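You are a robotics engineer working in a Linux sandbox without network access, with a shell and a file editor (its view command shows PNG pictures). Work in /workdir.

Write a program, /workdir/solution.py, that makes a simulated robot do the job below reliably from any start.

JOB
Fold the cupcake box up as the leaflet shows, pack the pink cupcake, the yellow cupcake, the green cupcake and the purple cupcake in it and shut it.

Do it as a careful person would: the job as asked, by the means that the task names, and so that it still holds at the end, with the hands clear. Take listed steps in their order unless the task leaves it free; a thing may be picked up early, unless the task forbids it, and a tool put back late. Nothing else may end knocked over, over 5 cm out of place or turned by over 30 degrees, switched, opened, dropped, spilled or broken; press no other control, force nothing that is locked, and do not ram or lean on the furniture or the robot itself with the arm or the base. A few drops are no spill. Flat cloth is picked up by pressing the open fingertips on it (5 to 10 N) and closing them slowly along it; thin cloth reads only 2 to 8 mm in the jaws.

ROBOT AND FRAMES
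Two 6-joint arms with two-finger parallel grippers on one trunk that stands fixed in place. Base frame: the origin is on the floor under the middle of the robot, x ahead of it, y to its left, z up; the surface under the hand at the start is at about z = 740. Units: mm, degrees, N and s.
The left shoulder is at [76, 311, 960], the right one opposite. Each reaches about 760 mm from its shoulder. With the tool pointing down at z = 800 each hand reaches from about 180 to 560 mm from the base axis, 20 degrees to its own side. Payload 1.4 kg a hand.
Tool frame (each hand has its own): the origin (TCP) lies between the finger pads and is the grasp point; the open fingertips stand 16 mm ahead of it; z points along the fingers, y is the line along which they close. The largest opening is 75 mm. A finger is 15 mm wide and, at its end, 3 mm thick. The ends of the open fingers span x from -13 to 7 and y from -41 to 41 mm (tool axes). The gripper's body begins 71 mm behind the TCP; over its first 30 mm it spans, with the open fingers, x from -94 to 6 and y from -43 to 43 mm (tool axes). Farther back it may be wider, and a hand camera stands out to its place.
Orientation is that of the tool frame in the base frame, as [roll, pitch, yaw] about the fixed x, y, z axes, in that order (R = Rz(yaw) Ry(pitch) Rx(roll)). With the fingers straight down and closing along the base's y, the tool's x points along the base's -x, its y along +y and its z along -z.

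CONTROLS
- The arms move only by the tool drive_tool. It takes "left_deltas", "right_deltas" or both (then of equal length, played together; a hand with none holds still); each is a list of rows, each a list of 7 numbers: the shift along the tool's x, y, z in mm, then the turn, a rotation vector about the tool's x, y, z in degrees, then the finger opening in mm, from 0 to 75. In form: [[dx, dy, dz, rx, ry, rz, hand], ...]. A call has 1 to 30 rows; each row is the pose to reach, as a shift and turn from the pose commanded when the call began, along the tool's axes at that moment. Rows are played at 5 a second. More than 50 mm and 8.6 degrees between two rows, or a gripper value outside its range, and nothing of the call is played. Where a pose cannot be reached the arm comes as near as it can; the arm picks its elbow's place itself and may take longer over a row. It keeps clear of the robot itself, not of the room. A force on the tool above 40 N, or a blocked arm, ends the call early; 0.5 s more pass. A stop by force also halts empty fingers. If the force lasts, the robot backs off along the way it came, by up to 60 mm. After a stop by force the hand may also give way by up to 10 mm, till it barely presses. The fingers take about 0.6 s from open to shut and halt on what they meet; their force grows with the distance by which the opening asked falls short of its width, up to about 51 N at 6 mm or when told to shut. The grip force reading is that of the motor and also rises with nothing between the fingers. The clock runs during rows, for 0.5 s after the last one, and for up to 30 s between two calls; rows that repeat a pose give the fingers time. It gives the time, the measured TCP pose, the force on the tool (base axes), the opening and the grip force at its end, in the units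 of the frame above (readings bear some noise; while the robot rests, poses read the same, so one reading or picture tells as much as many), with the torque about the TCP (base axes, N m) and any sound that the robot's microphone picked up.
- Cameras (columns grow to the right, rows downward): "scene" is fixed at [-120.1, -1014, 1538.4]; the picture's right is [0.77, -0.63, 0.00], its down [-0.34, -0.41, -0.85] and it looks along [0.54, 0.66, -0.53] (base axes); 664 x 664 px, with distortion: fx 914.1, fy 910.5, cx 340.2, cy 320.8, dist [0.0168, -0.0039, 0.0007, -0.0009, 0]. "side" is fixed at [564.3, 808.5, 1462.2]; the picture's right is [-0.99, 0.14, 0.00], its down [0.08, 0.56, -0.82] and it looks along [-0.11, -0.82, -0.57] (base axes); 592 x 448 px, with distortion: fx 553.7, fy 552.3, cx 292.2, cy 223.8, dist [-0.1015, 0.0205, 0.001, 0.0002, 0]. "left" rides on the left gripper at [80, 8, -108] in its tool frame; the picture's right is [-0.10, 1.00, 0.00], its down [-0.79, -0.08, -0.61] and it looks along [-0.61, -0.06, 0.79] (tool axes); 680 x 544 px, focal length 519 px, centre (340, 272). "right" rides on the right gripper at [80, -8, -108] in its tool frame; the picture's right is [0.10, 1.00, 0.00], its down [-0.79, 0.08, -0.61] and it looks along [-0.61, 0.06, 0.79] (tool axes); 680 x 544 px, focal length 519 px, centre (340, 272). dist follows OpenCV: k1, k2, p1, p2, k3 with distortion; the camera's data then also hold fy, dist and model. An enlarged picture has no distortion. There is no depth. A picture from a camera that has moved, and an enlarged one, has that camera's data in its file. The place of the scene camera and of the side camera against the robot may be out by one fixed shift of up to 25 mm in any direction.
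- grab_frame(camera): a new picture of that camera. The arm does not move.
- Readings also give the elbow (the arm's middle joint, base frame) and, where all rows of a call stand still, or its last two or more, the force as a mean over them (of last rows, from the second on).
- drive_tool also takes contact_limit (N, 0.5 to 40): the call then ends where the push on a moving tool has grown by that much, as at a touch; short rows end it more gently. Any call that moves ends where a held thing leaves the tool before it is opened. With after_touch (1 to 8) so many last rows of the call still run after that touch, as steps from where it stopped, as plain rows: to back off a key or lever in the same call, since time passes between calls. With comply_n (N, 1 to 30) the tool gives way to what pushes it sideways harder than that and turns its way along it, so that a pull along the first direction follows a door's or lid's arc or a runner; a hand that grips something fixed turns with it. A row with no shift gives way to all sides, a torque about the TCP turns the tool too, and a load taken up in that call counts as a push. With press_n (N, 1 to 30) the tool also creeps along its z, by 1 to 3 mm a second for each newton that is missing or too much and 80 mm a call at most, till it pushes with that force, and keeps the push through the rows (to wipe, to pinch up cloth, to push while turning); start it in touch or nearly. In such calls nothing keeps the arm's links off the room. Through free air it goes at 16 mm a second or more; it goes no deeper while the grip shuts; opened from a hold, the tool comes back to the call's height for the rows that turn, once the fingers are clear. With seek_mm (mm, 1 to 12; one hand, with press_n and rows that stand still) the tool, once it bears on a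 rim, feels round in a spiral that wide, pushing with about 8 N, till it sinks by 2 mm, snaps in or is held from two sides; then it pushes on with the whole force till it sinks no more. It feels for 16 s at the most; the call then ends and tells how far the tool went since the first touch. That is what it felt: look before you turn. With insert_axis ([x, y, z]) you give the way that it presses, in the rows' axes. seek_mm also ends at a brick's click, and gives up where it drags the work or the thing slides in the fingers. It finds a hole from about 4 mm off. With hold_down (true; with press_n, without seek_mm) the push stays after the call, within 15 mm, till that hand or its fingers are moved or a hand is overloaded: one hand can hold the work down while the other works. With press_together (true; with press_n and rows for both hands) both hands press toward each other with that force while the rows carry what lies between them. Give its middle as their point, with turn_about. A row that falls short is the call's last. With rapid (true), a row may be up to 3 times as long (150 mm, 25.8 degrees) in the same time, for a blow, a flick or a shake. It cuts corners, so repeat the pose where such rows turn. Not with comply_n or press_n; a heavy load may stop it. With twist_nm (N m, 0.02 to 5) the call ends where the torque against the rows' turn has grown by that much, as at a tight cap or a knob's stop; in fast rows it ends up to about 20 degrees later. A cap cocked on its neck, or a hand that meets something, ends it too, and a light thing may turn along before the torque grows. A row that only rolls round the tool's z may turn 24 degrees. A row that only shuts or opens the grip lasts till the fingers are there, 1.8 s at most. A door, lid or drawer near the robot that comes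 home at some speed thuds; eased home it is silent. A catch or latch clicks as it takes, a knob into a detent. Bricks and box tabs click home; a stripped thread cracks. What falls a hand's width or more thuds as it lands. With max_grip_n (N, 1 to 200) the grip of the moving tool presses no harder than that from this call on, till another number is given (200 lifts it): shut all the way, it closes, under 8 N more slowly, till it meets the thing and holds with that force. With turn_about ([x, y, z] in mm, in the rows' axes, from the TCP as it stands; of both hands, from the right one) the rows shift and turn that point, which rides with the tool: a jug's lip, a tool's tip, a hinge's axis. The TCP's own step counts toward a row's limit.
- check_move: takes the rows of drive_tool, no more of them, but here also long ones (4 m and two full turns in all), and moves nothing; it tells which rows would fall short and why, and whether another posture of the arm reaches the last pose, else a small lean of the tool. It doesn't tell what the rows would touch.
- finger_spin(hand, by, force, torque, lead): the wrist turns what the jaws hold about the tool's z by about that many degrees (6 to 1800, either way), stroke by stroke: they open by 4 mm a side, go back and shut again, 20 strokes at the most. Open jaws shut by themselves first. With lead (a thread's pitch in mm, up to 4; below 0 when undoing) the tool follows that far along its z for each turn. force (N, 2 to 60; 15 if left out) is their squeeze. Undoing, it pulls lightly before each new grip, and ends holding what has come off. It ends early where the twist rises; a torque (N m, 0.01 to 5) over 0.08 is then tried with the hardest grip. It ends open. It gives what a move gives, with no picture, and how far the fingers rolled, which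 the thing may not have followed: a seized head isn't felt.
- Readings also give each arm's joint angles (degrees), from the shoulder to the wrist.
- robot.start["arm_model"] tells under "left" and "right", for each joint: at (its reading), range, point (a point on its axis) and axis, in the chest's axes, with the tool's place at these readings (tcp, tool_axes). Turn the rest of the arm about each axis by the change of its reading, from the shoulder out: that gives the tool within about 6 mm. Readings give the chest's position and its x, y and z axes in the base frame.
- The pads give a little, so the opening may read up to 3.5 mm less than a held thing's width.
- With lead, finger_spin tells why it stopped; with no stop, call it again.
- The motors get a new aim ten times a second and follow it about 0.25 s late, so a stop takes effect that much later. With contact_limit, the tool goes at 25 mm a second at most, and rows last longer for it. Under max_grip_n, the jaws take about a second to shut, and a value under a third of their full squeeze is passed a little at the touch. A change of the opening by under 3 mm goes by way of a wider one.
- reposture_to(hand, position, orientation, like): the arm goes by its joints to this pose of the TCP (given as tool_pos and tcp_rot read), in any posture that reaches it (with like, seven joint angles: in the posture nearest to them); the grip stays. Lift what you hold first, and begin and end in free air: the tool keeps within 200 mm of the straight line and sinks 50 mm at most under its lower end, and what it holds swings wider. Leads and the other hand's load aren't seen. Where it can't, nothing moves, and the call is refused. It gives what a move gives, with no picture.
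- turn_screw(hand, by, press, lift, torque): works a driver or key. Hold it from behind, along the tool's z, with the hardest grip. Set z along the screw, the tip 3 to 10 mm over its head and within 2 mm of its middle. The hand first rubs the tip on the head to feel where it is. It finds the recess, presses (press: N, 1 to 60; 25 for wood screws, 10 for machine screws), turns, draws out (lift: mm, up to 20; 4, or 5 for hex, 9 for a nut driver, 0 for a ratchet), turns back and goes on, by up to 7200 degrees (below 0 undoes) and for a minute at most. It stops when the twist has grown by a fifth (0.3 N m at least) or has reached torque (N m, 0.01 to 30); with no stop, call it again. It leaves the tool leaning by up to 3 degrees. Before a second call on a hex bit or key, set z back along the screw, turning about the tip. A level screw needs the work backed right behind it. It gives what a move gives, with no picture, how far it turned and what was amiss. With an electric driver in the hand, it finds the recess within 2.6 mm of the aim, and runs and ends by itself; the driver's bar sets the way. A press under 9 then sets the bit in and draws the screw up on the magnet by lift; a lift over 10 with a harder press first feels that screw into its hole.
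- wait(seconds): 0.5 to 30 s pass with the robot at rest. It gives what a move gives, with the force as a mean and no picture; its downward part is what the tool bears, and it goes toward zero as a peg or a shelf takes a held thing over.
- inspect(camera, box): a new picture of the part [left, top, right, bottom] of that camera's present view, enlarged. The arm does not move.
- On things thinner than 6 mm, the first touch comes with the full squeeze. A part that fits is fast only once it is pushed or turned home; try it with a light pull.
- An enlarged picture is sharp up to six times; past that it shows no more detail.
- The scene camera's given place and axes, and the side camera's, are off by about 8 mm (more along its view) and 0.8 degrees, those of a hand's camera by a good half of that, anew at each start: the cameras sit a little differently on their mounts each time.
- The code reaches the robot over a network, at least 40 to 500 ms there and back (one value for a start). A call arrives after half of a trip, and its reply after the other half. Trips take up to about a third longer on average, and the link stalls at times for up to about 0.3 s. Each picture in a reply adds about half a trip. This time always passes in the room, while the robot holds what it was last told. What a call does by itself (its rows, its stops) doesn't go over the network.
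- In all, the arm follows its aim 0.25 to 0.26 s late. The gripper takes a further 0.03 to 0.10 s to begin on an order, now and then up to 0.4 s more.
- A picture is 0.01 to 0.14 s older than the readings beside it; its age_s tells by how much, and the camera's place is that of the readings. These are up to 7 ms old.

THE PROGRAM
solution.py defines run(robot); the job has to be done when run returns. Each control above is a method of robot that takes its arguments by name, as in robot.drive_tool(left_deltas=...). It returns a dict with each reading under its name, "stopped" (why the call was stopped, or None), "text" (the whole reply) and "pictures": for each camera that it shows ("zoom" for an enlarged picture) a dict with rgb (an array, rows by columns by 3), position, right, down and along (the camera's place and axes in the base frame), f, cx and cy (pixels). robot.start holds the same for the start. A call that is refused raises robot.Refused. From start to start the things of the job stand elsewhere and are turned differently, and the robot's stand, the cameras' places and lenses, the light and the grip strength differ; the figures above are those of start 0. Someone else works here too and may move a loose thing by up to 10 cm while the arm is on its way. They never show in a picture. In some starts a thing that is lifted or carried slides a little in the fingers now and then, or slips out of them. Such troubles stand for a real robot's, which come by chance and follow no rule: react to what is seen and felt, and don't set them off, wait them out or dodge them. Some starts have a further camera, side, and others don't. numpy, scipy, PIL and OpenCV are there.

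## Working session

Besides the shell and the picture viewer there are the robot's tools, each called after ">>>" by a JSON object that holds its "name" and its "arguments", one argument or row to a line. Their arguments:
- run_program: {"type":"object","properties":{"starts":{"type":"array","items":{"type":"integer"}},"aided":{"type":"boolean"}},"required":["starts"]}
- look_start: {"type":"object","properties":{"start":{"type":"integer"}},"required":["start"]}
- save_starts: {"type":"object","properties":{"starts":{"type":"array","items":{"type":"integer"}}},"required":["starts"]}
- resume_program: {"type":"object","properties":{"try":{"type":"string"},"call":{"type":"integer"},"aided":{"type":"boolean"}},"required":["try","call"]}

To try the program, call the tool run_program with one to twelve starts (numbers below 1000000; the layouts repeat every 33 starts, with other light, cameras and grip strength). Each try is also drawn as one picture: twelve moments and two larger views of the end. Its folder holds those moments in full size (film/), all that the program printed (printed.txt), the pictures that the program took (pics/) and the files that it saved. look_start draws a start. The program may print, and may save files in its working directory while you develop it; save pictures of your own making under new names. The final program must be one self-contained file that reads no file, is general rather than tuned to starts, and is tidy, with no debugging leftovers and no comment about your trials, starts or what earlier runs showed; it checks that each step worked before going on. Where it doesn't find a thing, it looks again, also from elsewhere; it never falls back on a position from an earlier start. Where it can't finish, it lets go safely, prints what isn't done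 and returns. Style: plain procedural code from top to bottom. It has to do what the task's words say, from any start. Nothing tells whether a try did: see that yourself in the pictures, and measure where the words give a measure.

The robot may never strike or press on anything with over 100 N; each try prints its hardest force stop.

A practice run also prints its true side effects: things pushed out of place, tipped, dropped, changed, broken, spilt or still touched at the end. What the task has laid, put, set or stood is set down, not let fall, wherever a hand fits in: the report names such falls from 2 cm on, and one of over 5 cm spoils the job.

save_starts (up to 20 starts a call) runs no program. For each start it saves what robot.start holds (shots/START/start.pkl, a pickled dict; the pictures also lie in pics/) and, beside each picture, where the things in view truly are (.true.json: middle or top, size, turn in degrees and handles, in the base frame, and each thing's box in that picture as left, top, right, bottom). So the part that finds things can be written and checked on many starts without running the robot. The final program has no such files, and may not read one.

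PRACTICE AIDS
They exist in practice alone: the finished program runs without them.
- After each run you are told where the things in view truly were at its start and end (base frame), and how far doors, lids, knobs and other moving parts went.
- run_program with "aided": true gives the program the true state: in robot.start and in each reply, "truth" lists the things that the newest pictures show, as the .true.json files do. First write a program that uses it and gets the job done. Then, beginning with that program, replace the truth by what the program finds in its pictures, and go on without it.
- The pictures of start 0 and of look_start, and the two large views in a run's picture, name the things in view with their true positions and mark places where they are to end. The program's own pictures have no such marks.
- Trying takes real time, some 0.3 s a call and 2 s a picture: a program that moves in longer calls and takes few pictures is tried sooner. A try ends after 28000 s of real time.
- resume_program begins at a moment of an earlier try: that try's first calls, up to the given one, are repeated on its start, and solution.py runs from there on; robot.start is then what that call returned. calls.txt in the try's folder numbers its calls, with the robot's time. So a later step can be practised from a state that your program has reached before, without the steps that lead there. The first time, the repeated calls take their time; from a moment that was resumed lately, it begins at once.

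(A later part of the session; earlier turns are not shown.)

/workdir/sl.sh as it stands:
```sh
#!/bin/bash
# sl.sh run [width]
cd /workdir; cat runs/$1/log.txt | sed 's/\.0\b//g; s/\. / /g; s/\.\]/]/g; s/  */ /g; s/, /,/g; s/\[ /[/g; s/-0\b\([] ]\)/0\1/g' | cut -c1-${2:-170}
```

```bash
cd /workdir && cat src/c_arm.py src/e_plan.py
```

```text
# ---------------------------------------------------------------- moving the arms

STIFFNESS = np.array([80.0, 80.0, 80.0, 10.0, 10.0, 10.0])  # N m per radian
OPEN = 75.0
NO_FORCE = np.zeros(3)
ROLLS = np.array([rot(UP * angle) for angle in range(-120, 121, 20)])
ARM = {}
CAMERAS = {}  # the first picture of each camera


class Trouble(Exception):
    """A step did not go as it should."""


def step(T, opening, force=NO_FORCE, finger=0.0):
    """A tool pose and opening, with the force to exert at the tips' middle or (finger +-1) at one tip."""
    return T, float(opening), np.asarray(force, float), float(finger)


def moved(B, steps):
    return [step(B @ T, opening, B[:3, :3] @ force, finger) for T, opening, force, finger in steps]


def read_pose(reading, hand):
    R = Rotation.from_euler("xyz", reading[hand + "_tcp_rot"], degrees=True).as_matrix()
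    return pose(R, reading[hand + "_tool_pos"])


def camera_pose(picture):
    return pose(np.stack([picture["right"], picture["down"], picture["along"]], 1), picture["position"])


def start_arms(robot):
    CAMERAS.update(robot.start["pictures"])
    for hand in SIDE:
        T = read_pose(robot.start, hand)
        mount = inverse(T) @ camera_pose(CAMERAS[hand])
        ARM[hand] = {"aim": T, "step": step(T, OPEN), "reading": robot.start, "offsets": np.zeros(6),
                     "base": np.eye(4), "given mount": mount, "mount": mount, "fingers": None, "watches": None}


def joints_at(hand, T):
    return joint_angles(hand, inverse(ARM[hand]["base"]) @ T)


def corrected(hand, T):
    """The true pose for a pose as it is read."""
    return ARM[hand]["base"] @ chain(hand, joint_angles(hand, T) + ARM[hand]["offsets"])[0]


# Balls (tool x, y, z) that cover the camera and the gripper, and the radii of these and of the arm's balls.
HULL = np.array([[88.0, 0.0, -118.0], [-44.0, 0.0, -115.0], [-80.0, 55.0, -80.0], [-80.0, -55.0, -80.0],
                 [-5.0, 35.0, -80.0], [-5.0, -35.0, -80.0], [-12.0, 0.0, -40.0]])
RADII = np.array([28.0, 42.0, 20.0, 20.0, 16.0, 16.0, 22.0, 58.0, 42.0, 48.0, 36.0, 42.0, 58.0, 42.0])


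def arm_balls(hand, q):
    """The middles of the balls that cover an arm, from the hand to the shoulder."""
    T, points, axes = chain(hand, q)
    root, elbow, wrist, swivel = (points[..., i, :] for i in range(1, 5))
    knee = elbow * 0.75 + wrist * 0.25 + np.cross(wrist - elbow, axes[..., 2, :]) * 0.18
    links = [swivel + 38.0 * SIDE[hand] * axes[..., 4, :], swivel, wrist * 1.05 - elbow * 0.05, (wrist + knee) / 2,
             knee, elbow, elbow * 0.6 + root * 0.4]
    hull = HULL @ np.swapaxes(T[..., :3, :3], -1, -2) + T[..., None, :3, 3]
    return np.concatenate([hull, np.stack(links, -2)], -2)


def joint_margin(hand, q):
    """How far joint angles are from their limits (degrees), and the arm from the robot's shoulder plate (in 2 mm)."""
    balls = arm_balls(hand, q)[..., :10, :]
    plate = np.hypot(np.maximum(balls[..., 0] - 165.0, 0.0), np.maximum(balls[..., 2] - 920.0, 0.0)) - RADII[:10]
    return np.minimum(np.minimum(q - LOW, HIGH - q).min(-1), np.minimum(q[..., 2] - 26.0, plate.min(-1)) / 2)


def reach_margin(hand, T):
    q = joints_at(hand, T)
    return np.minimum(joint_margin(hand, q), (arm_balls(hand, q)[..., 2] - RADII - TABLE_Z).min(-1))


def arms_gap(left, right):
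    """The least distance between the arms, for two sets of their balls."""
    distances = np.linalg.norm(left.reshape(-1, len(RADII), 1, 1, 3) - right.reshape(-1, len(RADII), 3), axis=-1)
    return (distances - RADII[:, None, None] - RADII).min()


def tool_pose(hand):
    return corrected(hand, read_pose(ARM[hand]["reading"], hand))


def jaw_gap(hand):
    return ARM[hand]["reading"][hand + "_opening"]


def give(hand, target):
    """How far each joint gives way under the force of a step (or of arrays of steps)."""
    T, opening, force, finger = target
    T, points, axes = chain(hand, joints_at(hand, T))
    contact = tip_of(T) + T[..., :3, 1] * np.asarray(finger * opening / 2)[..., None]
    return np.degrees((np.cross(axes, contact[..., None, :] - points) * force[..., None, :]).sum(-1) / 1000.0 / STIFFNESS)


def aim_for(hand, target):
    """The pose to command: the joints are springs, so a force is asked for by aiming beyond the contact."""
    return chain(hand, joints_at(hand, target[0]) + give(hand, target) - ARM[hand]["offsets"])[0]


def blend(a, b, t):
    return step(between(a[0], b[0], t), *(u * (1 - t) + v * t for u, v in zip(a[1:], b[1:])))


def stay_clear(robot, hand, others):
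    """Swings a hand that only watches further out, if it is in the way of these poses of the other."""
    if ARM[hand]["watches"] is not None:
        balls = arm_balls(hand, joint_angles(hand, ARM[hand]["aim"]))
        if arms_gap(balls, arm_balls(OTHER[hand], joint_angles(OTHER[hand], others))) < 50.0:
            spot = np.array([140.0, 540.0 * SIDE[hand], 1000.0])
            travel(robot, hand, step(tool(spot, -UP, shoulder(hand) - spot), OPEN))
            ARM[hand]["watches"] = spot


def drive_together(robot, plans, pace=1.0, rest=0, **options):
    """Takes each hand through its steps; pace 1 is as fast as rows may go, and rest rows follow at the end."""
    rows = [{hand: (ARM[hand]["aim"], ARM[hand]["step"]) for hand in plans}]
    for targets in zip(*plans.values()):
        last = rows[-1]
        moves = [inverse(last[hand][0]) @ aim_for(hand, target) for hand, target in zip(plans, targets)]
        size = max(max(np.linalg.norm(D[:3, 3]) / 42.0, np.linalg.norm(rot_vector(D[:3, :3])) / 7.2) for D in moves)
        count = math.ceil(max(size, 0.01) / pace)
        for i in range(count):
            steps = {hand: blend(last[hand][1], target, (i + 1) / count) for hand, target in zip(plans, targets)}
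            rows.append({hand: (aim_for(hand, steps[hand]), steps[hand]) for hand in plans})
    rows += [rows[-1]] * rest
    for hand in plans:
        stay_clear(robot, OTHER[hand], np.array([row[hand][0] for row in rows]))
    for first in range(1, len(rows), 24):
        part = rows[first:first + 24]
        for hand in plans:
            deltas = [(inverse(ARM[hand]["aim"]) @ row[hand][0], row[hand][1][1]) for row in part]
            options[hand + "_deltas"] = [[*D[:3, 3].tolist(), *rot_vector(D[:3, :3]).tolist(), opening] for D, opening in deltas]
            ARM[hand]["aim"], ARM[hand]["step"] = part[-1][hand]
            ARM[hand]["watches"] = None
        reading = robot.drive_tool(**options)
        for arm in ARM.values():
            arm["reading"] = reading
        BOX["clicks"] += reading["text"].count("click")
        if reading["stopped"] or "would meet" in reading["text"] or "out of reach" in reading["text"]:
            for hand, arm in ARM.items():
                arm["aim"], arm["step"] = read_pose(reading, hand), step(tool_pose(hand), arm["step"][1])
            raise Trouble("an arm was held up: %s" % (reading["stopped"] or "it fell short"))


def drive(robot, hand, steps, pace=1.0, rest=0, **options):
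    drive_together(robot, {hand: steps}, pace, rest, **options)


def raised(hand, T, height):
    """The pose with its tips at least this high, turned as far as the joints' limits demand."""
    for _ in range(3):
        T = shift(UP * max(0.0, TABLE_Z + height - tip_of(T)[2])) @ T
        T = ARM[hand]["base"] @ chain(hand, np.clip(joints_at(hand, T), LOW + [6, 6, 26, 6, 6, 6], HIGH - 6.0))[0]
    return T


def route(hand, start, end, height):
    """Poses from start up to a height, across by the joints, and to above end."""
    a, b = (joints_at(hand, raised(hand, T, height)) for T in (start, end))
    count = max(1, math.ceil(np.abs(b - a).max() / 20.0))
    return [raised(hand, ARM[hand]["base"] @ chain(hand, a + (b - a) * i / count)[0], height) for i in range(count + 1)]


def travel(robot, hand, target):
    T, opening = ARM[hand]["step"][:2]
    poses = route(hand, T, target[0], max(120.0, box_points(BOX["angles"])[:, 2].max() + 45.0))
    drive(robot, hand, [step(poses[0], opening)] + [step(P, target[1]) for P in poses[1:]] + [target])


def aimed(hand, eye, target):
    """Tool poses whose camera stands at the eye and sees the target just above the gap between the fingers."""
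    along = unit(target - eye)
    right = unit(np.cross(X + UP, along))
    return pose(np.stack([right, np.cross(along, right), along], 1) @ ROLLS @ rot(-X * 14.0), eye) @ inverse(ARM[hand]["mount"])


def parked(hand, target):
    """A high pose on the hand's own side that looks at the target and, if it can be, hides it from no fixed camera."""
    poses = np.vstack([aimed(hand, np.array([x, y * SIDE[hand], z]), target)
                       for x in (210.0, 270.0, 330.0) for y in (400.0, 480.0, 560.0) for z in (1060.0, 1100.0, 1140.0, 1180.0)])
    balls, tips = arm_balls(hand, joints_at(hand, poses)), tip_of(poses)
    merit = 40.0 * np.minimum(reach_margin(hand, poses), 6.0) + tips[:, 2] + 3.0 * np.minimum(tips[:, 2], TABLE_Z + 270.0)
    merit += 2.0 * np.minimum(tips[:, 1] * SIDE[hand], 340.0)
    for camera in CAMERAS.keys() - ARM.keys():
        sight = unit(CAMERAS[camera]["position"] - target)
        merit += (np.linalg.norm(np.cross(balls - target, sight), axis=-1) - RADII).min(1).clip(0.0, 170.0) / 2
    return raised(hand, poses[merit.argmax()], 0.0)


def park(robot, hand, target=None):
    """Takes a hand out of the way, where it looks at the target, or else at the box."""
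    if target is None:
        target = apply(place_pose(BOX["place"]), box_points(BOX["angles"]).mean(0))
    if ARM[hand]["watches"] is None or np.linalg.norm(ARM[hand]["watches"] - target) > 70.0:
        travel(robot, hand, step(parked(hand, target), OPEN))
        ARM[hand]["watches"] = target


# ---------------------------------------------------------------- choosing where and how to work

# A motion is a list of phases, a phase a list of steps, all in the frame of the box's base.
# A task is a list of the motions that one hand could do, or two such lists: the worker's and the helper's.

BOX = {"place": None, "angles": {}, "clicks": 0, "aside": set(), "goal": np.zeros(3), "shunned": [], "forked": None}


def stacked(motions):
    rows = [[s for phase in motion for s in phase] for motion in motions]
    return [np.array([[s[i] for s in row] for row in rows]) for i in range(4)] + [sum(map(len, motions[0][:5]))]


def room_around(balls, cakes=None):
    """How far an arm's balls are from the table, the things that stand about and the cupcakes."""
    height = balls[..., 2] - TABLE_Z
    room = np.minimum(height, map_value("tall", balls) + 0.4 * height - 20.0)
    for cake in CAKES.values() if cakes is None else cakes:
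        room = np.minimum(room, np.linalg.norm(balls - cake - UP * CAKE, axis=-1) - CAKE)
    return room - RADII


def ease(hand, stack, B, cakes=None):
    """For each motion, how far it stays from all that limits the arm, and the balls of the arm along it."""
    T, force = B @ stack[0], stack[2] @ B[:3, :3].T
    q = joints_at(hand, T)
    margin = np.minimum(q - LOW, HIGH - q).min((-1, -2))
    margin = np.minimum(margin, (q[..., 2].min(-1) - 26.0) / 2)
    balls = np.zeros((len(q), 2 * q.shape[1], len(RADII), 3))
    near = margin > 0
    if near.any():
        q, bend = q[near], give(hand, (T[near], stack[1][near], force[near], stack[3][near]))
        q = np.concatenate([q, q + bend - ARM[hand]["offsets"]], 1)
        balls[near] = arm_balls(hand, q)
        room = room_around(balls[near][:, :T.shape[1]], cakes)
        strain = np.abs(bend).max((-1, -2))
        margin[near] = np.min([joint_margin(hand, q).min(-1), room.min((-1, -2)), 4.0 * (15.0 - strain)], axis=0).clip(max=16.0) - 0.1 * strain
    return margin, balls[:, np.arange(balls.shape[1]) % T.shape[1] < stack[4]]


def best_way(stacks, B, workers):
    """The margin, the worker and the motion of each hand that suit a task best with the box at B."""
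    best = (-99.0, None, None)
    for worker in workers:
        margin, balls = ease(worker, stacks[0], B)
        if len(stacks) == 1 or margin.max() <= max(best[0], 0.0):
            best = max(best, (margin.max() - 50.0 * (len(stacks) - 1), worker, [margin.argmax()]), key=lambda way: way[0])
            continue
        other, other_balls = ease(OTHER[worker], stacks[1], B)
        for i in np.argsort(-margin)[:6]:
            for j in np.argsort(-other):
                if min(margin[i], other[j]) <= max(best[0], 0.0):
                    break
                gap = arms_gap(balls[i], other_balls[j]) / 3.0 - 10.0
                best = max(best, (min(margin[i], other[j], gap), worker, [i, j]), key=lambda way: way[0])
    return best


def box_points(angles, names=PANELS):
    return np.vstack([apply(folded(name, angles), PANELS[name]["outline"]) for name in names])


def box_room(places, resting=np.zeros((0, 3))):
    """For each place, how far the box is from other things, and it and the resting points from the table's edge."""
    places = np.asarray(places, float)
    turns = np.exp(1j * np.radians(places[..., 2:]))

    def at(points):
        spots = (points[:, 0] + 1j * points[:, 1]) * turns + places[..., :1] + 1j * places[..., 1:2]
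        return np.stack([spots.real, spots.imag], -1)

    outline = np.vstack([box_points(BOX["angles"]), [[x, y, 0] for x in (-72, 0, 72) for y in range(-50, 100, 40)],
                         apply(folded("lid", BOX["angles"]), [[x, y, 0] for x in (-72, 0, 72) for y in range(150, 300, 40)])])
    points = at(outline)
    reach = 570.0 - np.hypot(places[..., 0] - 60.0, np.abs(places[..., 1]) - 300.0)
    clear = map_value("tall", points)
    for cake in (spot for colour, spot in CAKES.items() if not packed(colour)):
        clear = np.minimum(clear, np.hypot(points[..., 0] - cake[0], points[..., 1] - cake[1]) - CAKE)
    return np.min([clear.min(-1) - 15.0, (points[..., 0] - 130.0 - 55.0 * (outline[:, 2] > 80.0)).min(-1), reach,
                   map_value("table", at(np.vstack([resting, [[-30, -20, 0], [30, -20, 0], [0, 110, 0]]]))).min(-1) - 10.0], axis=0)


GRID_CORNER, GRID_STEP = np.array([240.0, -480.0, 0.0]), np.array([40.0, 40.0, 15.0])
GRID = np.indices((11, 22, 24)).transpose(1, 2, 3, 0) * GRID_STEP + GRID_CORNER


def way_length(a, b):
    return np.linalg.norm((b - a) * [1, 1, 3], axis=-1)


def way_to(goal, room):
    """The places through which the box can slide to the goal, with one corner at most; None if there is no way."""
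    here = BOX["place"]

    def free(a, b, shares):
        cells = (a[..., None, :] + (b - a)[..., None, :] * shares[:, None] - GRID_CORNER) / GRID_STEP
        cells[..., 2] %= 24
        return ndimage.map_coordinates(room, np.moveaxis(cells, -1, 0), order=1, mode="nearest").min(-1)

    least = min(free(here, here, np.zeros(1)) - 2.0, 0.0)
    corners = np.vstack([here, GRID[room[..., :24] > 0]])
    corners[:, 2] = here[2] + wrap(corners[:, 2] - here[2])
    goals = np.column_stack([np.tile(goal[:2], (len(corners), 1)), corners[:, 2] + wrap(goal[2] - corners[:, 2])])
    shares = np.linspace(0.0, 1.0, 13)
    good = np.minimum(free(here, corners, shares), free(corners, goals, shares)) >= least
    if not good.any():
        return None
    i = np.where(good, way_length(here, corners) + way_length(corners, goals) + 100.0 * (np.arange(len(good)) > 0), np.inf).argmin()
    return [corners[i], goals[i]][int(i == 0):]


def best_place(tasks, resting, suits=None):
    """The way to the nearest place where each of these tasks is easy; None if there is none."""
    here = BOX["place"]
    stacks = [[stacked(motions) for motions in task] for task in tasks]
    room = box_room(GRID).clip(max=30.0)
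    room = np.concatenate([room, room[..., :1]], -1)
    places = np.vstack([here, GRID[box_room(GRID, resting) > 0]])
    places[:, 2] = here[2] + wrap(places[:, 2] - here[2])
    costs = way_length(here, places) / 120.0 + 2.0
    costs[0] = 0.0 if box_room(here, resting) > -10 else 50.0
    for place in BOX["shunned"]:
        costs += 12.0 * (way_length(np.column_stack([places[:, :2], place[2] + wrap(places[:, 2] - place[2])]), place) < 70.0)
    if not walls_to_hold():
        costs[1:] += np.maximum(np.linalg.norm(places[1:, :2] - WORK[:2], axis=1) - 80.0, 0.0) / 15.0
    if suits is not None:
        costs += 50.0 * ~suits(places)
    best = (-30.0, None)
    for i in np.argsort(costs):
        if 12.0 - costs[i] < best[0]:
            break
        merit = 12.0
        for stack in stacks:
            if merit - costs[i] > best[0] and merit > 0:
                merit = min(merit, best_way(stack, place_pose(places[i]), SIDE)[0])
        if merit > 2.0 and merit - costs[i] > best[0]:
            way = way_to(places[i], room) if i else []
            best = best if way is None else (merit - costs[i], way)
    return best[1]


def cost_of(task):
    """How hard a task is with the box where it is, or a short way off."""
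    stacks = [stacked(motions) for motions in task]
    shifts = np.array([[0, 0, 0], [0, 0, 30], [0, 0, -30], [0, 0, 60], [0, 0, -60]])
    places = [BOX["place"]] + [np.r_[WORK[:2], BOX["place"][2]] + change for change in shifts]
    return next((i for i, place in enumerate(places) if best_way(stacks, place_pose(place), SIDE)[0] > 4.0), len(places))


def prepare(task, workers=SIDE):
    """The worker and the motions, in the robot's frame, for a task with the box where it is."""
    B = place_pose(BOX["place"])
    margin, worker, chosen = best_way([stacked(motions) for motions in task], B, workers)
    log("   way", worker, [int(i) for i in chosen or []], "margin %.0f" % margin)
    if margin < 0:
        raise Trouble("the box is out of reach")
    return (worker, *([moved(B, phase) for phase in motions[i]] for motions, i in zip(task, chosen)))
```

```bash
cd /workdir && cat src/f_cake.py; cat ss.sh; grep -n -A9 "squeeze_task" runs/082_start1/log.txt | cut -c1-200 | head -50
```

```text
# ---------------------------------------------------------------- the cupcakes

SLOTS = [np.array([x, y, CARD]) for y in (39.0, -25.0) for x in (-32.0, 32.0)]
SLANTS = (0, 12, 24, 35, 44, 50, 53)
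RELEASE = 54.0
WORK = np.array([400.0, -100.0, TABLE_Z])  # about where both arms reach the box


def packed(colour):
    return np.abs(apply(inverse(place_pose(BOX["place"])), CAKES[colour])[:2]).max() < 66.0


def cake_centre(slant):
    """Where in the tool's frame a cupcake is held: at the very tips if the hand must stretch for it."""
    return np.array([-3.0, 0.0, 6.0] if slant < 40 else [-5.0, 0.0, 14.0])


def cake_motions(point, slant, opening):
    """Ways down to a cupcake that stands at the point, with the jaws level round its widest part."""
    motions = []
    for camera in map(heading, range(0, 360, 10)):
        T = tool(NO_FORCE, -camera * sin(slant) - UP * cos(slant), camera)
        T = shift(point + UP * (20.0 if slant < 40 else 24.0) - apply(T, cake_centre(slant))) @ T
        motions.append([[step(shift(UP * height) @ T, opening) for height in (50.0, 25.0, 0.0)]])
    return motions


def best_grasp(hand, point, slant, opening, others):
    """The margin and the tool pose that suit a cupcake at the point best, between the box and the others."""
    B = place_pose(BOX["place"])
    motions = cake_motions(apply(inverse(B), point), slant, opening)
    gaps = clearance(motions, [box_state()], cakes=[apply(inverse(B), other) for other in others])
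    margins = np.minimum(ease(hand, stacked(motions), B, others)[0], 3.0 * gaps + 3.0)
    return margins.max(), B @ motions[margins.argmax()][0][-1][0]


def best_transfer(start, goal, others):
    """The margin, the hand and the slant for taking a cupcake from start to goal."""
    ways = [(min(best_grasp(hand, start, slant, OPEN, others)[0], best_grasp(hand, goal, slant, RELEASE, others)[0], 12.0), hand, slant)
            for hand in SIDE for slant in SLANTS]
    return max(ways, key=lambda way: way[0] - 0.05 * way[2])


def cake_route(hand, start, end, others):
    """Tool poses that carry a cupcake low over the table, rising only to pass the box and the other cupcakes."""
    a, b = joints_at(hand, start), joints_at(hand, end)
    tops = np.vstack([apply(place_pose(BOX["place"]) @ folded(name, BOX["angles"]), points) for name, (points, _) in EDGES.items()]
                     + [other + UP * 2.0 * CAKE for other in others])
    radii, poses = np.r_[RADII[:len(HULL) - 1], CAKE][:, None], []
    for share in np.linspace(0.0, 1.0, 2 + int(np.abs((b - a) * [4, 3, 2, 1, 1, 1]).max() / 8.0)):
        T = ARM[hand]["base"] @ chain(hand, a + (b - a) * share)[0]
        balls = apply(T, np.vstack([HULL[:-1], cake_centre(0)]))[:, None]
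        near = np.linalg.norm((tops - balls)[..., :2], axis=-1) < radii + 55.0
        poses.append(shift(UP * (np.where(near, tops[:, 2], TABLE_Z) + radii + 14.0 - balls[..., 2]).max()) @ T)
    return poses


def spot_cake(robot, colour):
    """Looks for a cupcake from the resting hands and the fixed cameras, and then with the hands aimed elsewhere."""
    for target in ([*CAKES.get(colour, X * 450.0)[:2], TABLE_Z], [450, 250, TABLE_Z], [450, -250, TABLE_Z], [600, 0, TABLE_Z], [300, 0, TABLE_Z]):
        for hand in SIDE:
            park(robot, hand, np.array(target, float))
        spot = find_cake([grab(robot, camera) for camera in CAMERAS], colour)
        if spot is not None:
            CAKES[colour] = spot
            return
    raise Trouble("the %s cupcake is not to be seen" % colour)


def hover(robot, colour, goal, others):
    """Brings a hand over a cupcake till its camera shows it under the fingers. Returns the hand and its poses to pick and put."""
    for _ in range(4):
        margin, hand, slant = best_transfer(CAKES[colour], goal, others)
        log("   transfer", colour, CAKES[colour], goal, hand, slant, "margin %.0f" % margin)
        if margin < -4.5:
            raise Trouble("the %s cupcake is out of reach" % colour)
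        pick = best_grasp(hand, CAKES[colour], slant, OPEN, others)[1]
        make_way(robot, OTHER[hand])
        travel(robot, hand, step(shift(UP * 60.0) @ pick, OPEN))
        spot = find_cake([grab(robot, hand)], colour)
        log("      seen", spot)
        if spot is None:
            spot_cake(robot, colour)
            continue
        miss, CAKES[colour] = spot - CAKES[colour], spot
        if slant > 40 and np.linalg.norm(miss) < 30.0:
            miss = pick[:3, 1] * (miss @ pick[:3, 1])
        if np.linalg.norm(miss) < 12.0:
            return hand, shift(miss) @ pick, best_grasp(hand, goal, slant, RELEASE, others)[1]
    raise Trouble("the %s cupcake is not where it seems to be" % colour)


def set_down(robot, hand, put):
    drive(robot, hand, [step(shift(UP * 15.0) @ put, 0.0)], 0.3)
    drive(robot, hand, [step(put, 0.0, -UP * 2.0)], 0.12, rest=2); say("down", hand)
    drive(robot, hand, [step(put, 0.0), step(put, RELEASE)], rest=3)
    drive(robot, hand, [step(shift(UP * 70.0) @ put, RELEASE)], 0.3, max_grip_n=200)


def transfer(robot, colour, goal):
    """Picks a cupcake up and sets it down at the goal."""
    others = [spot for other, spot in CAKES.items() if other != colour]
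    hand, pick, put = hover(robot, colour, goal, others)
    drive(robot, hand, [step(shift(UP * 45.0) @ pick, OPEN), step(pick, OPEN)], 0.3, rest=1); say("at", hand)
    drive(robot, hand, [step(pick, 0.0)], rest=8, max_grip_n=8); say("grip", hand)
    poses = cake_route(hand, pick, put, others)
    for part, pace in ((poses[:1], 0.3), (poses, 0.6)):
        if jaw_gap(hand) < 20.0:
            raise Trouble("the %s cupcake is not in the hand" % colour)
        drive(robot, hand, [step(T, 0.0) for T in part], pace, rest=2); say("over", hand)
    if jaw_gap(hand) < 20.0:
        raise Trouble("the %s cupcake slipped from the hand" % colour)
    set_down(robot, hand, put)
    CAKES[colour] = goal


def suits_packing(places):
    """Whether, at each place, the tray is near the cupcakes' arm and the lid on the far side from them."""
    middle = np.mean([spot for colour, spot in CAKES.items() if not packed(colour)], axis=0)
    hand = "left" if middle[1] > 0 else "right"
    towards = np.degrees(np.arctan2(middle[1] - places[:, 1], middle[0] - places[:, 0]))
    return (np.abs(wrap(towards - places[:, 2] + 90.0)) < 80.0) & (np.linalg.norm(places[:, :2] - shoulder(hand)[:2], axis=1) < 530.0)


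def spot_aside(colour):
    """A free spot for a cupcake, easy to reach and far from where the box is folded; None if it stands well enough."""
    def merit(points):
        reach = np.min([np.linalg.norm(points[..., :2] - shoulder(hand)[:2], axis=-1) for hand in SIDE], axis=0)
        return np.linalg.norm((points - WORK)[..., :2], axis=-1).clip(max=460.0) - 1.5 * np.maximum(reach - 520.0, 0.0)

    here, others = CAKES[colour], [spot for other, spot in CAKES.items() if other != colour]
    spots = np.column_stack([MAP_POINTS[::5, ::5].reshape(-1, 2), np.full(MAP_POINTS[::5, ::5, 0].size, TABLE_Z)])
    crowd = np.vstack([apply(place_pose(BOX["place"]), box_points(BOX["angles"])), *others])
    free = (map_value("table", spots) > 45.0) & (map_value("tall", spots) > 70.0) & (spots[:, 0] > 230.0) & (spots[:, 1] * (here[1] - WORK[1]) > 0)
    spots = spots[free & (np.linalg.norm((spots[:, None] - crowd)[..., :2], axis=-1).min(1) > 78.0) & (merit(spots) > merit(here) + 60.0)]
    pick = max(best_grasp(hand, here, slant, OPEN, others)[0] for hand in SIDE for slant in SLANTS)
    for spot in spots[np.argsort(0.05 * np.linalg.norm(spots - here, axis=1) - merit(spots))][:120:4]:
        if best_transfer(here, spot, others)[0] > min(3.0, pick - 1.0):
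            return spot
    return None
#!/bin/bash
# short log: ss.sh run from-mark
cd /workdir; ./sl.sh $1 400 | sed -n "/MARK ${2:-1}/,\$p" | python3 -c "
import sys,re
skip=False
for l in sys.stdin:
    l=l.rstrip()
    if l.startswith(' place'): skip='[[' in l; print(' >'+l.split('->')[1].rsplit(' ',1)[0],end=''); continue
    if l.startswith('=='): print(); print(l[3:].replace('_task','').replace(chr(39),''),end=''); pend=[]; continue
    if l.startswith(' carried'): pend=[]; print(' c'+l[8:].split(' for')[0],end=''); continue
    if l.startswith(('TROUBLE','FAILED','MARK')): print(' !'+l[:70],end=''); continue
    m=re.findall(r'\b[a-zA-Z]+=-?\d+',l)
    if l.startswith(' felt'): print(l,end='')
    if m and l.startswith(('work','left','look','alone','over','tuck','press')): print(' '+l[0]+l[3]+':'+','.join(m),end='')
print()"
136:== squeeze_task ('left side', 142.0) t610
137-   place [497. -32.  44.] -> [[440.0, -80.0, 45.0]] 0.3s
138-   way right [0] margin 16
139-near t620 r [-102.  -35.   31.] e [-1.  0.  0.] F [ 1. -1.  0.] w40 
140-take t622 r [-85. -35.  39.] e [ 6. -2.  5.] F [ 1.  0. -0.] w2 box(499,-38,742,42 t0) ls=76 
141-work t624 r [-86. -35.  38.] e [10. -1.  4.] F [-1.  1. -0.] w2 box(444,-79,742,43 t0) 
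142-left t626 r [-125.  -16.   73.] e [-2.  0. -2.] F [-0. -0.  1.] w40 box(444,-79,741,43 t0) ls=56 
143-look n21 c267 t635 
144-   carried 1 [451. -72.  44.] for [440. -80.  45.]
145-   way left [7] margin 11
--
150:== squeeze_task ('right side', 142.0) t673
151-   place [451. -71.  44.] -> [] 0.2s
152-   way left [6] margin 12
153-near t686 l [72.  4.  2.] e [-4.  4. -5.] F [  0.   1. -16.] w75 
154-work t692 l [39.  0. 11.] e [-7.  1. -3.] F [ -3.  -2. -18.] w26 box(444,-77,741,43 t0) rs=127 
155-left t707 l [88. -0. 85.] e [-1.  2. -4.] F [-0. -1.  0.] w75 box(443,-76,742,43 t0) rs=75 
156-look n23 c289 t711 
157:== squeeze_task ('left side', 142.0) t711
158-   place [450. -69.  44.] -> [] 0.2s
159-   way left [5] margin 12
160-near t725 l [-61.   5.   4.] e [-6.  5. -3.] F [  1.  -1. -18.] w75 box(443,-76,741,43 t0) 
161-work t730 l [-39.   6.  14.] e [-7.  7. -4.] F [  6.  -0. -17.] w39 box(443,-75,741,43 t0) ls=133 
162-left t745 l [-70.   1.  84.] e [ 0.  1. -5.] F [-0. -1.  1.] w75 box(444,-75,741,43 t0) ls=80 
163-look n24 c300 t750 
164:== squeeze_task ('right side', 142.0) t750
165-   place [451. -68.  44.] -> [] 0.3s
166-   way left [4] margin 13
167-near t764 l [56.  6.  2.] e [-3.  6. -5.] F [  2.  -0. -16.] w75 
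168-work t770 l [32.  2. 14.] e [-2.  3. -2.] F [ -4.   2. -16.] w36 box(444,-74,741,43 t0) rs=125 
169-left t785 l [74.  0. 83.] e [-0.  1. -5.] F [-1.  1.  0.] w75 box(443,-75,741,43 t0) rs=75 
170-look n25 c311 t789 
171:== squeeze_task ('left side', 142.0) t789
172-   place [450. -68.  44.] -> [] 0.3s
173-   way left [5] margin 12
174-near t803 l [-62.   5.   4.] e [-7.  5. -3.] F [  1.   0. -17.] w75 
175-work t808 l [-38.   7.  13.] e [-6.  7. -4.] F [  5.  -1. -19.] w39 box(444,-74,741,43 t0) ls=134 
176-left t823 l [-71.   3.  82.] e [ 1.  3. -6.] F [ 0. -0.  0.] w75 box(445,-73,741,43 t0) ls=80 
177-look n26 c322 t828 
178:== squeeze_task ('right side', 142.0) t828
179-   place [452. -66.  44.] -> [] 0.3s
180-   way left [4] margin 12
181-near t842 l [56.  5.  2.] e [-3.  5. -5.] F [  0.   1. -16.] w75 
182-work t847 l [32.  2. 14.] e [-3.  2. -2.] F [ -3.   1. -18.] w36 box(444,-73,741,43 t0) rs=126 
183-left t862 l [73.  1. 84.] e [-1.  2. -4.] F [0. 0. 1.] w75 rs=75 
184-look n27 c333 t866 
185:== squeeze_task ('left side', 142.0) t866
186-   place [451. -66.  44.] -> [] 0.2s
187-   way left [5] margin 11
188-near t880 l [-62.   5.   4.] e [-7.  5. -3.] F [  2.  -1. -17.] w75 
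```

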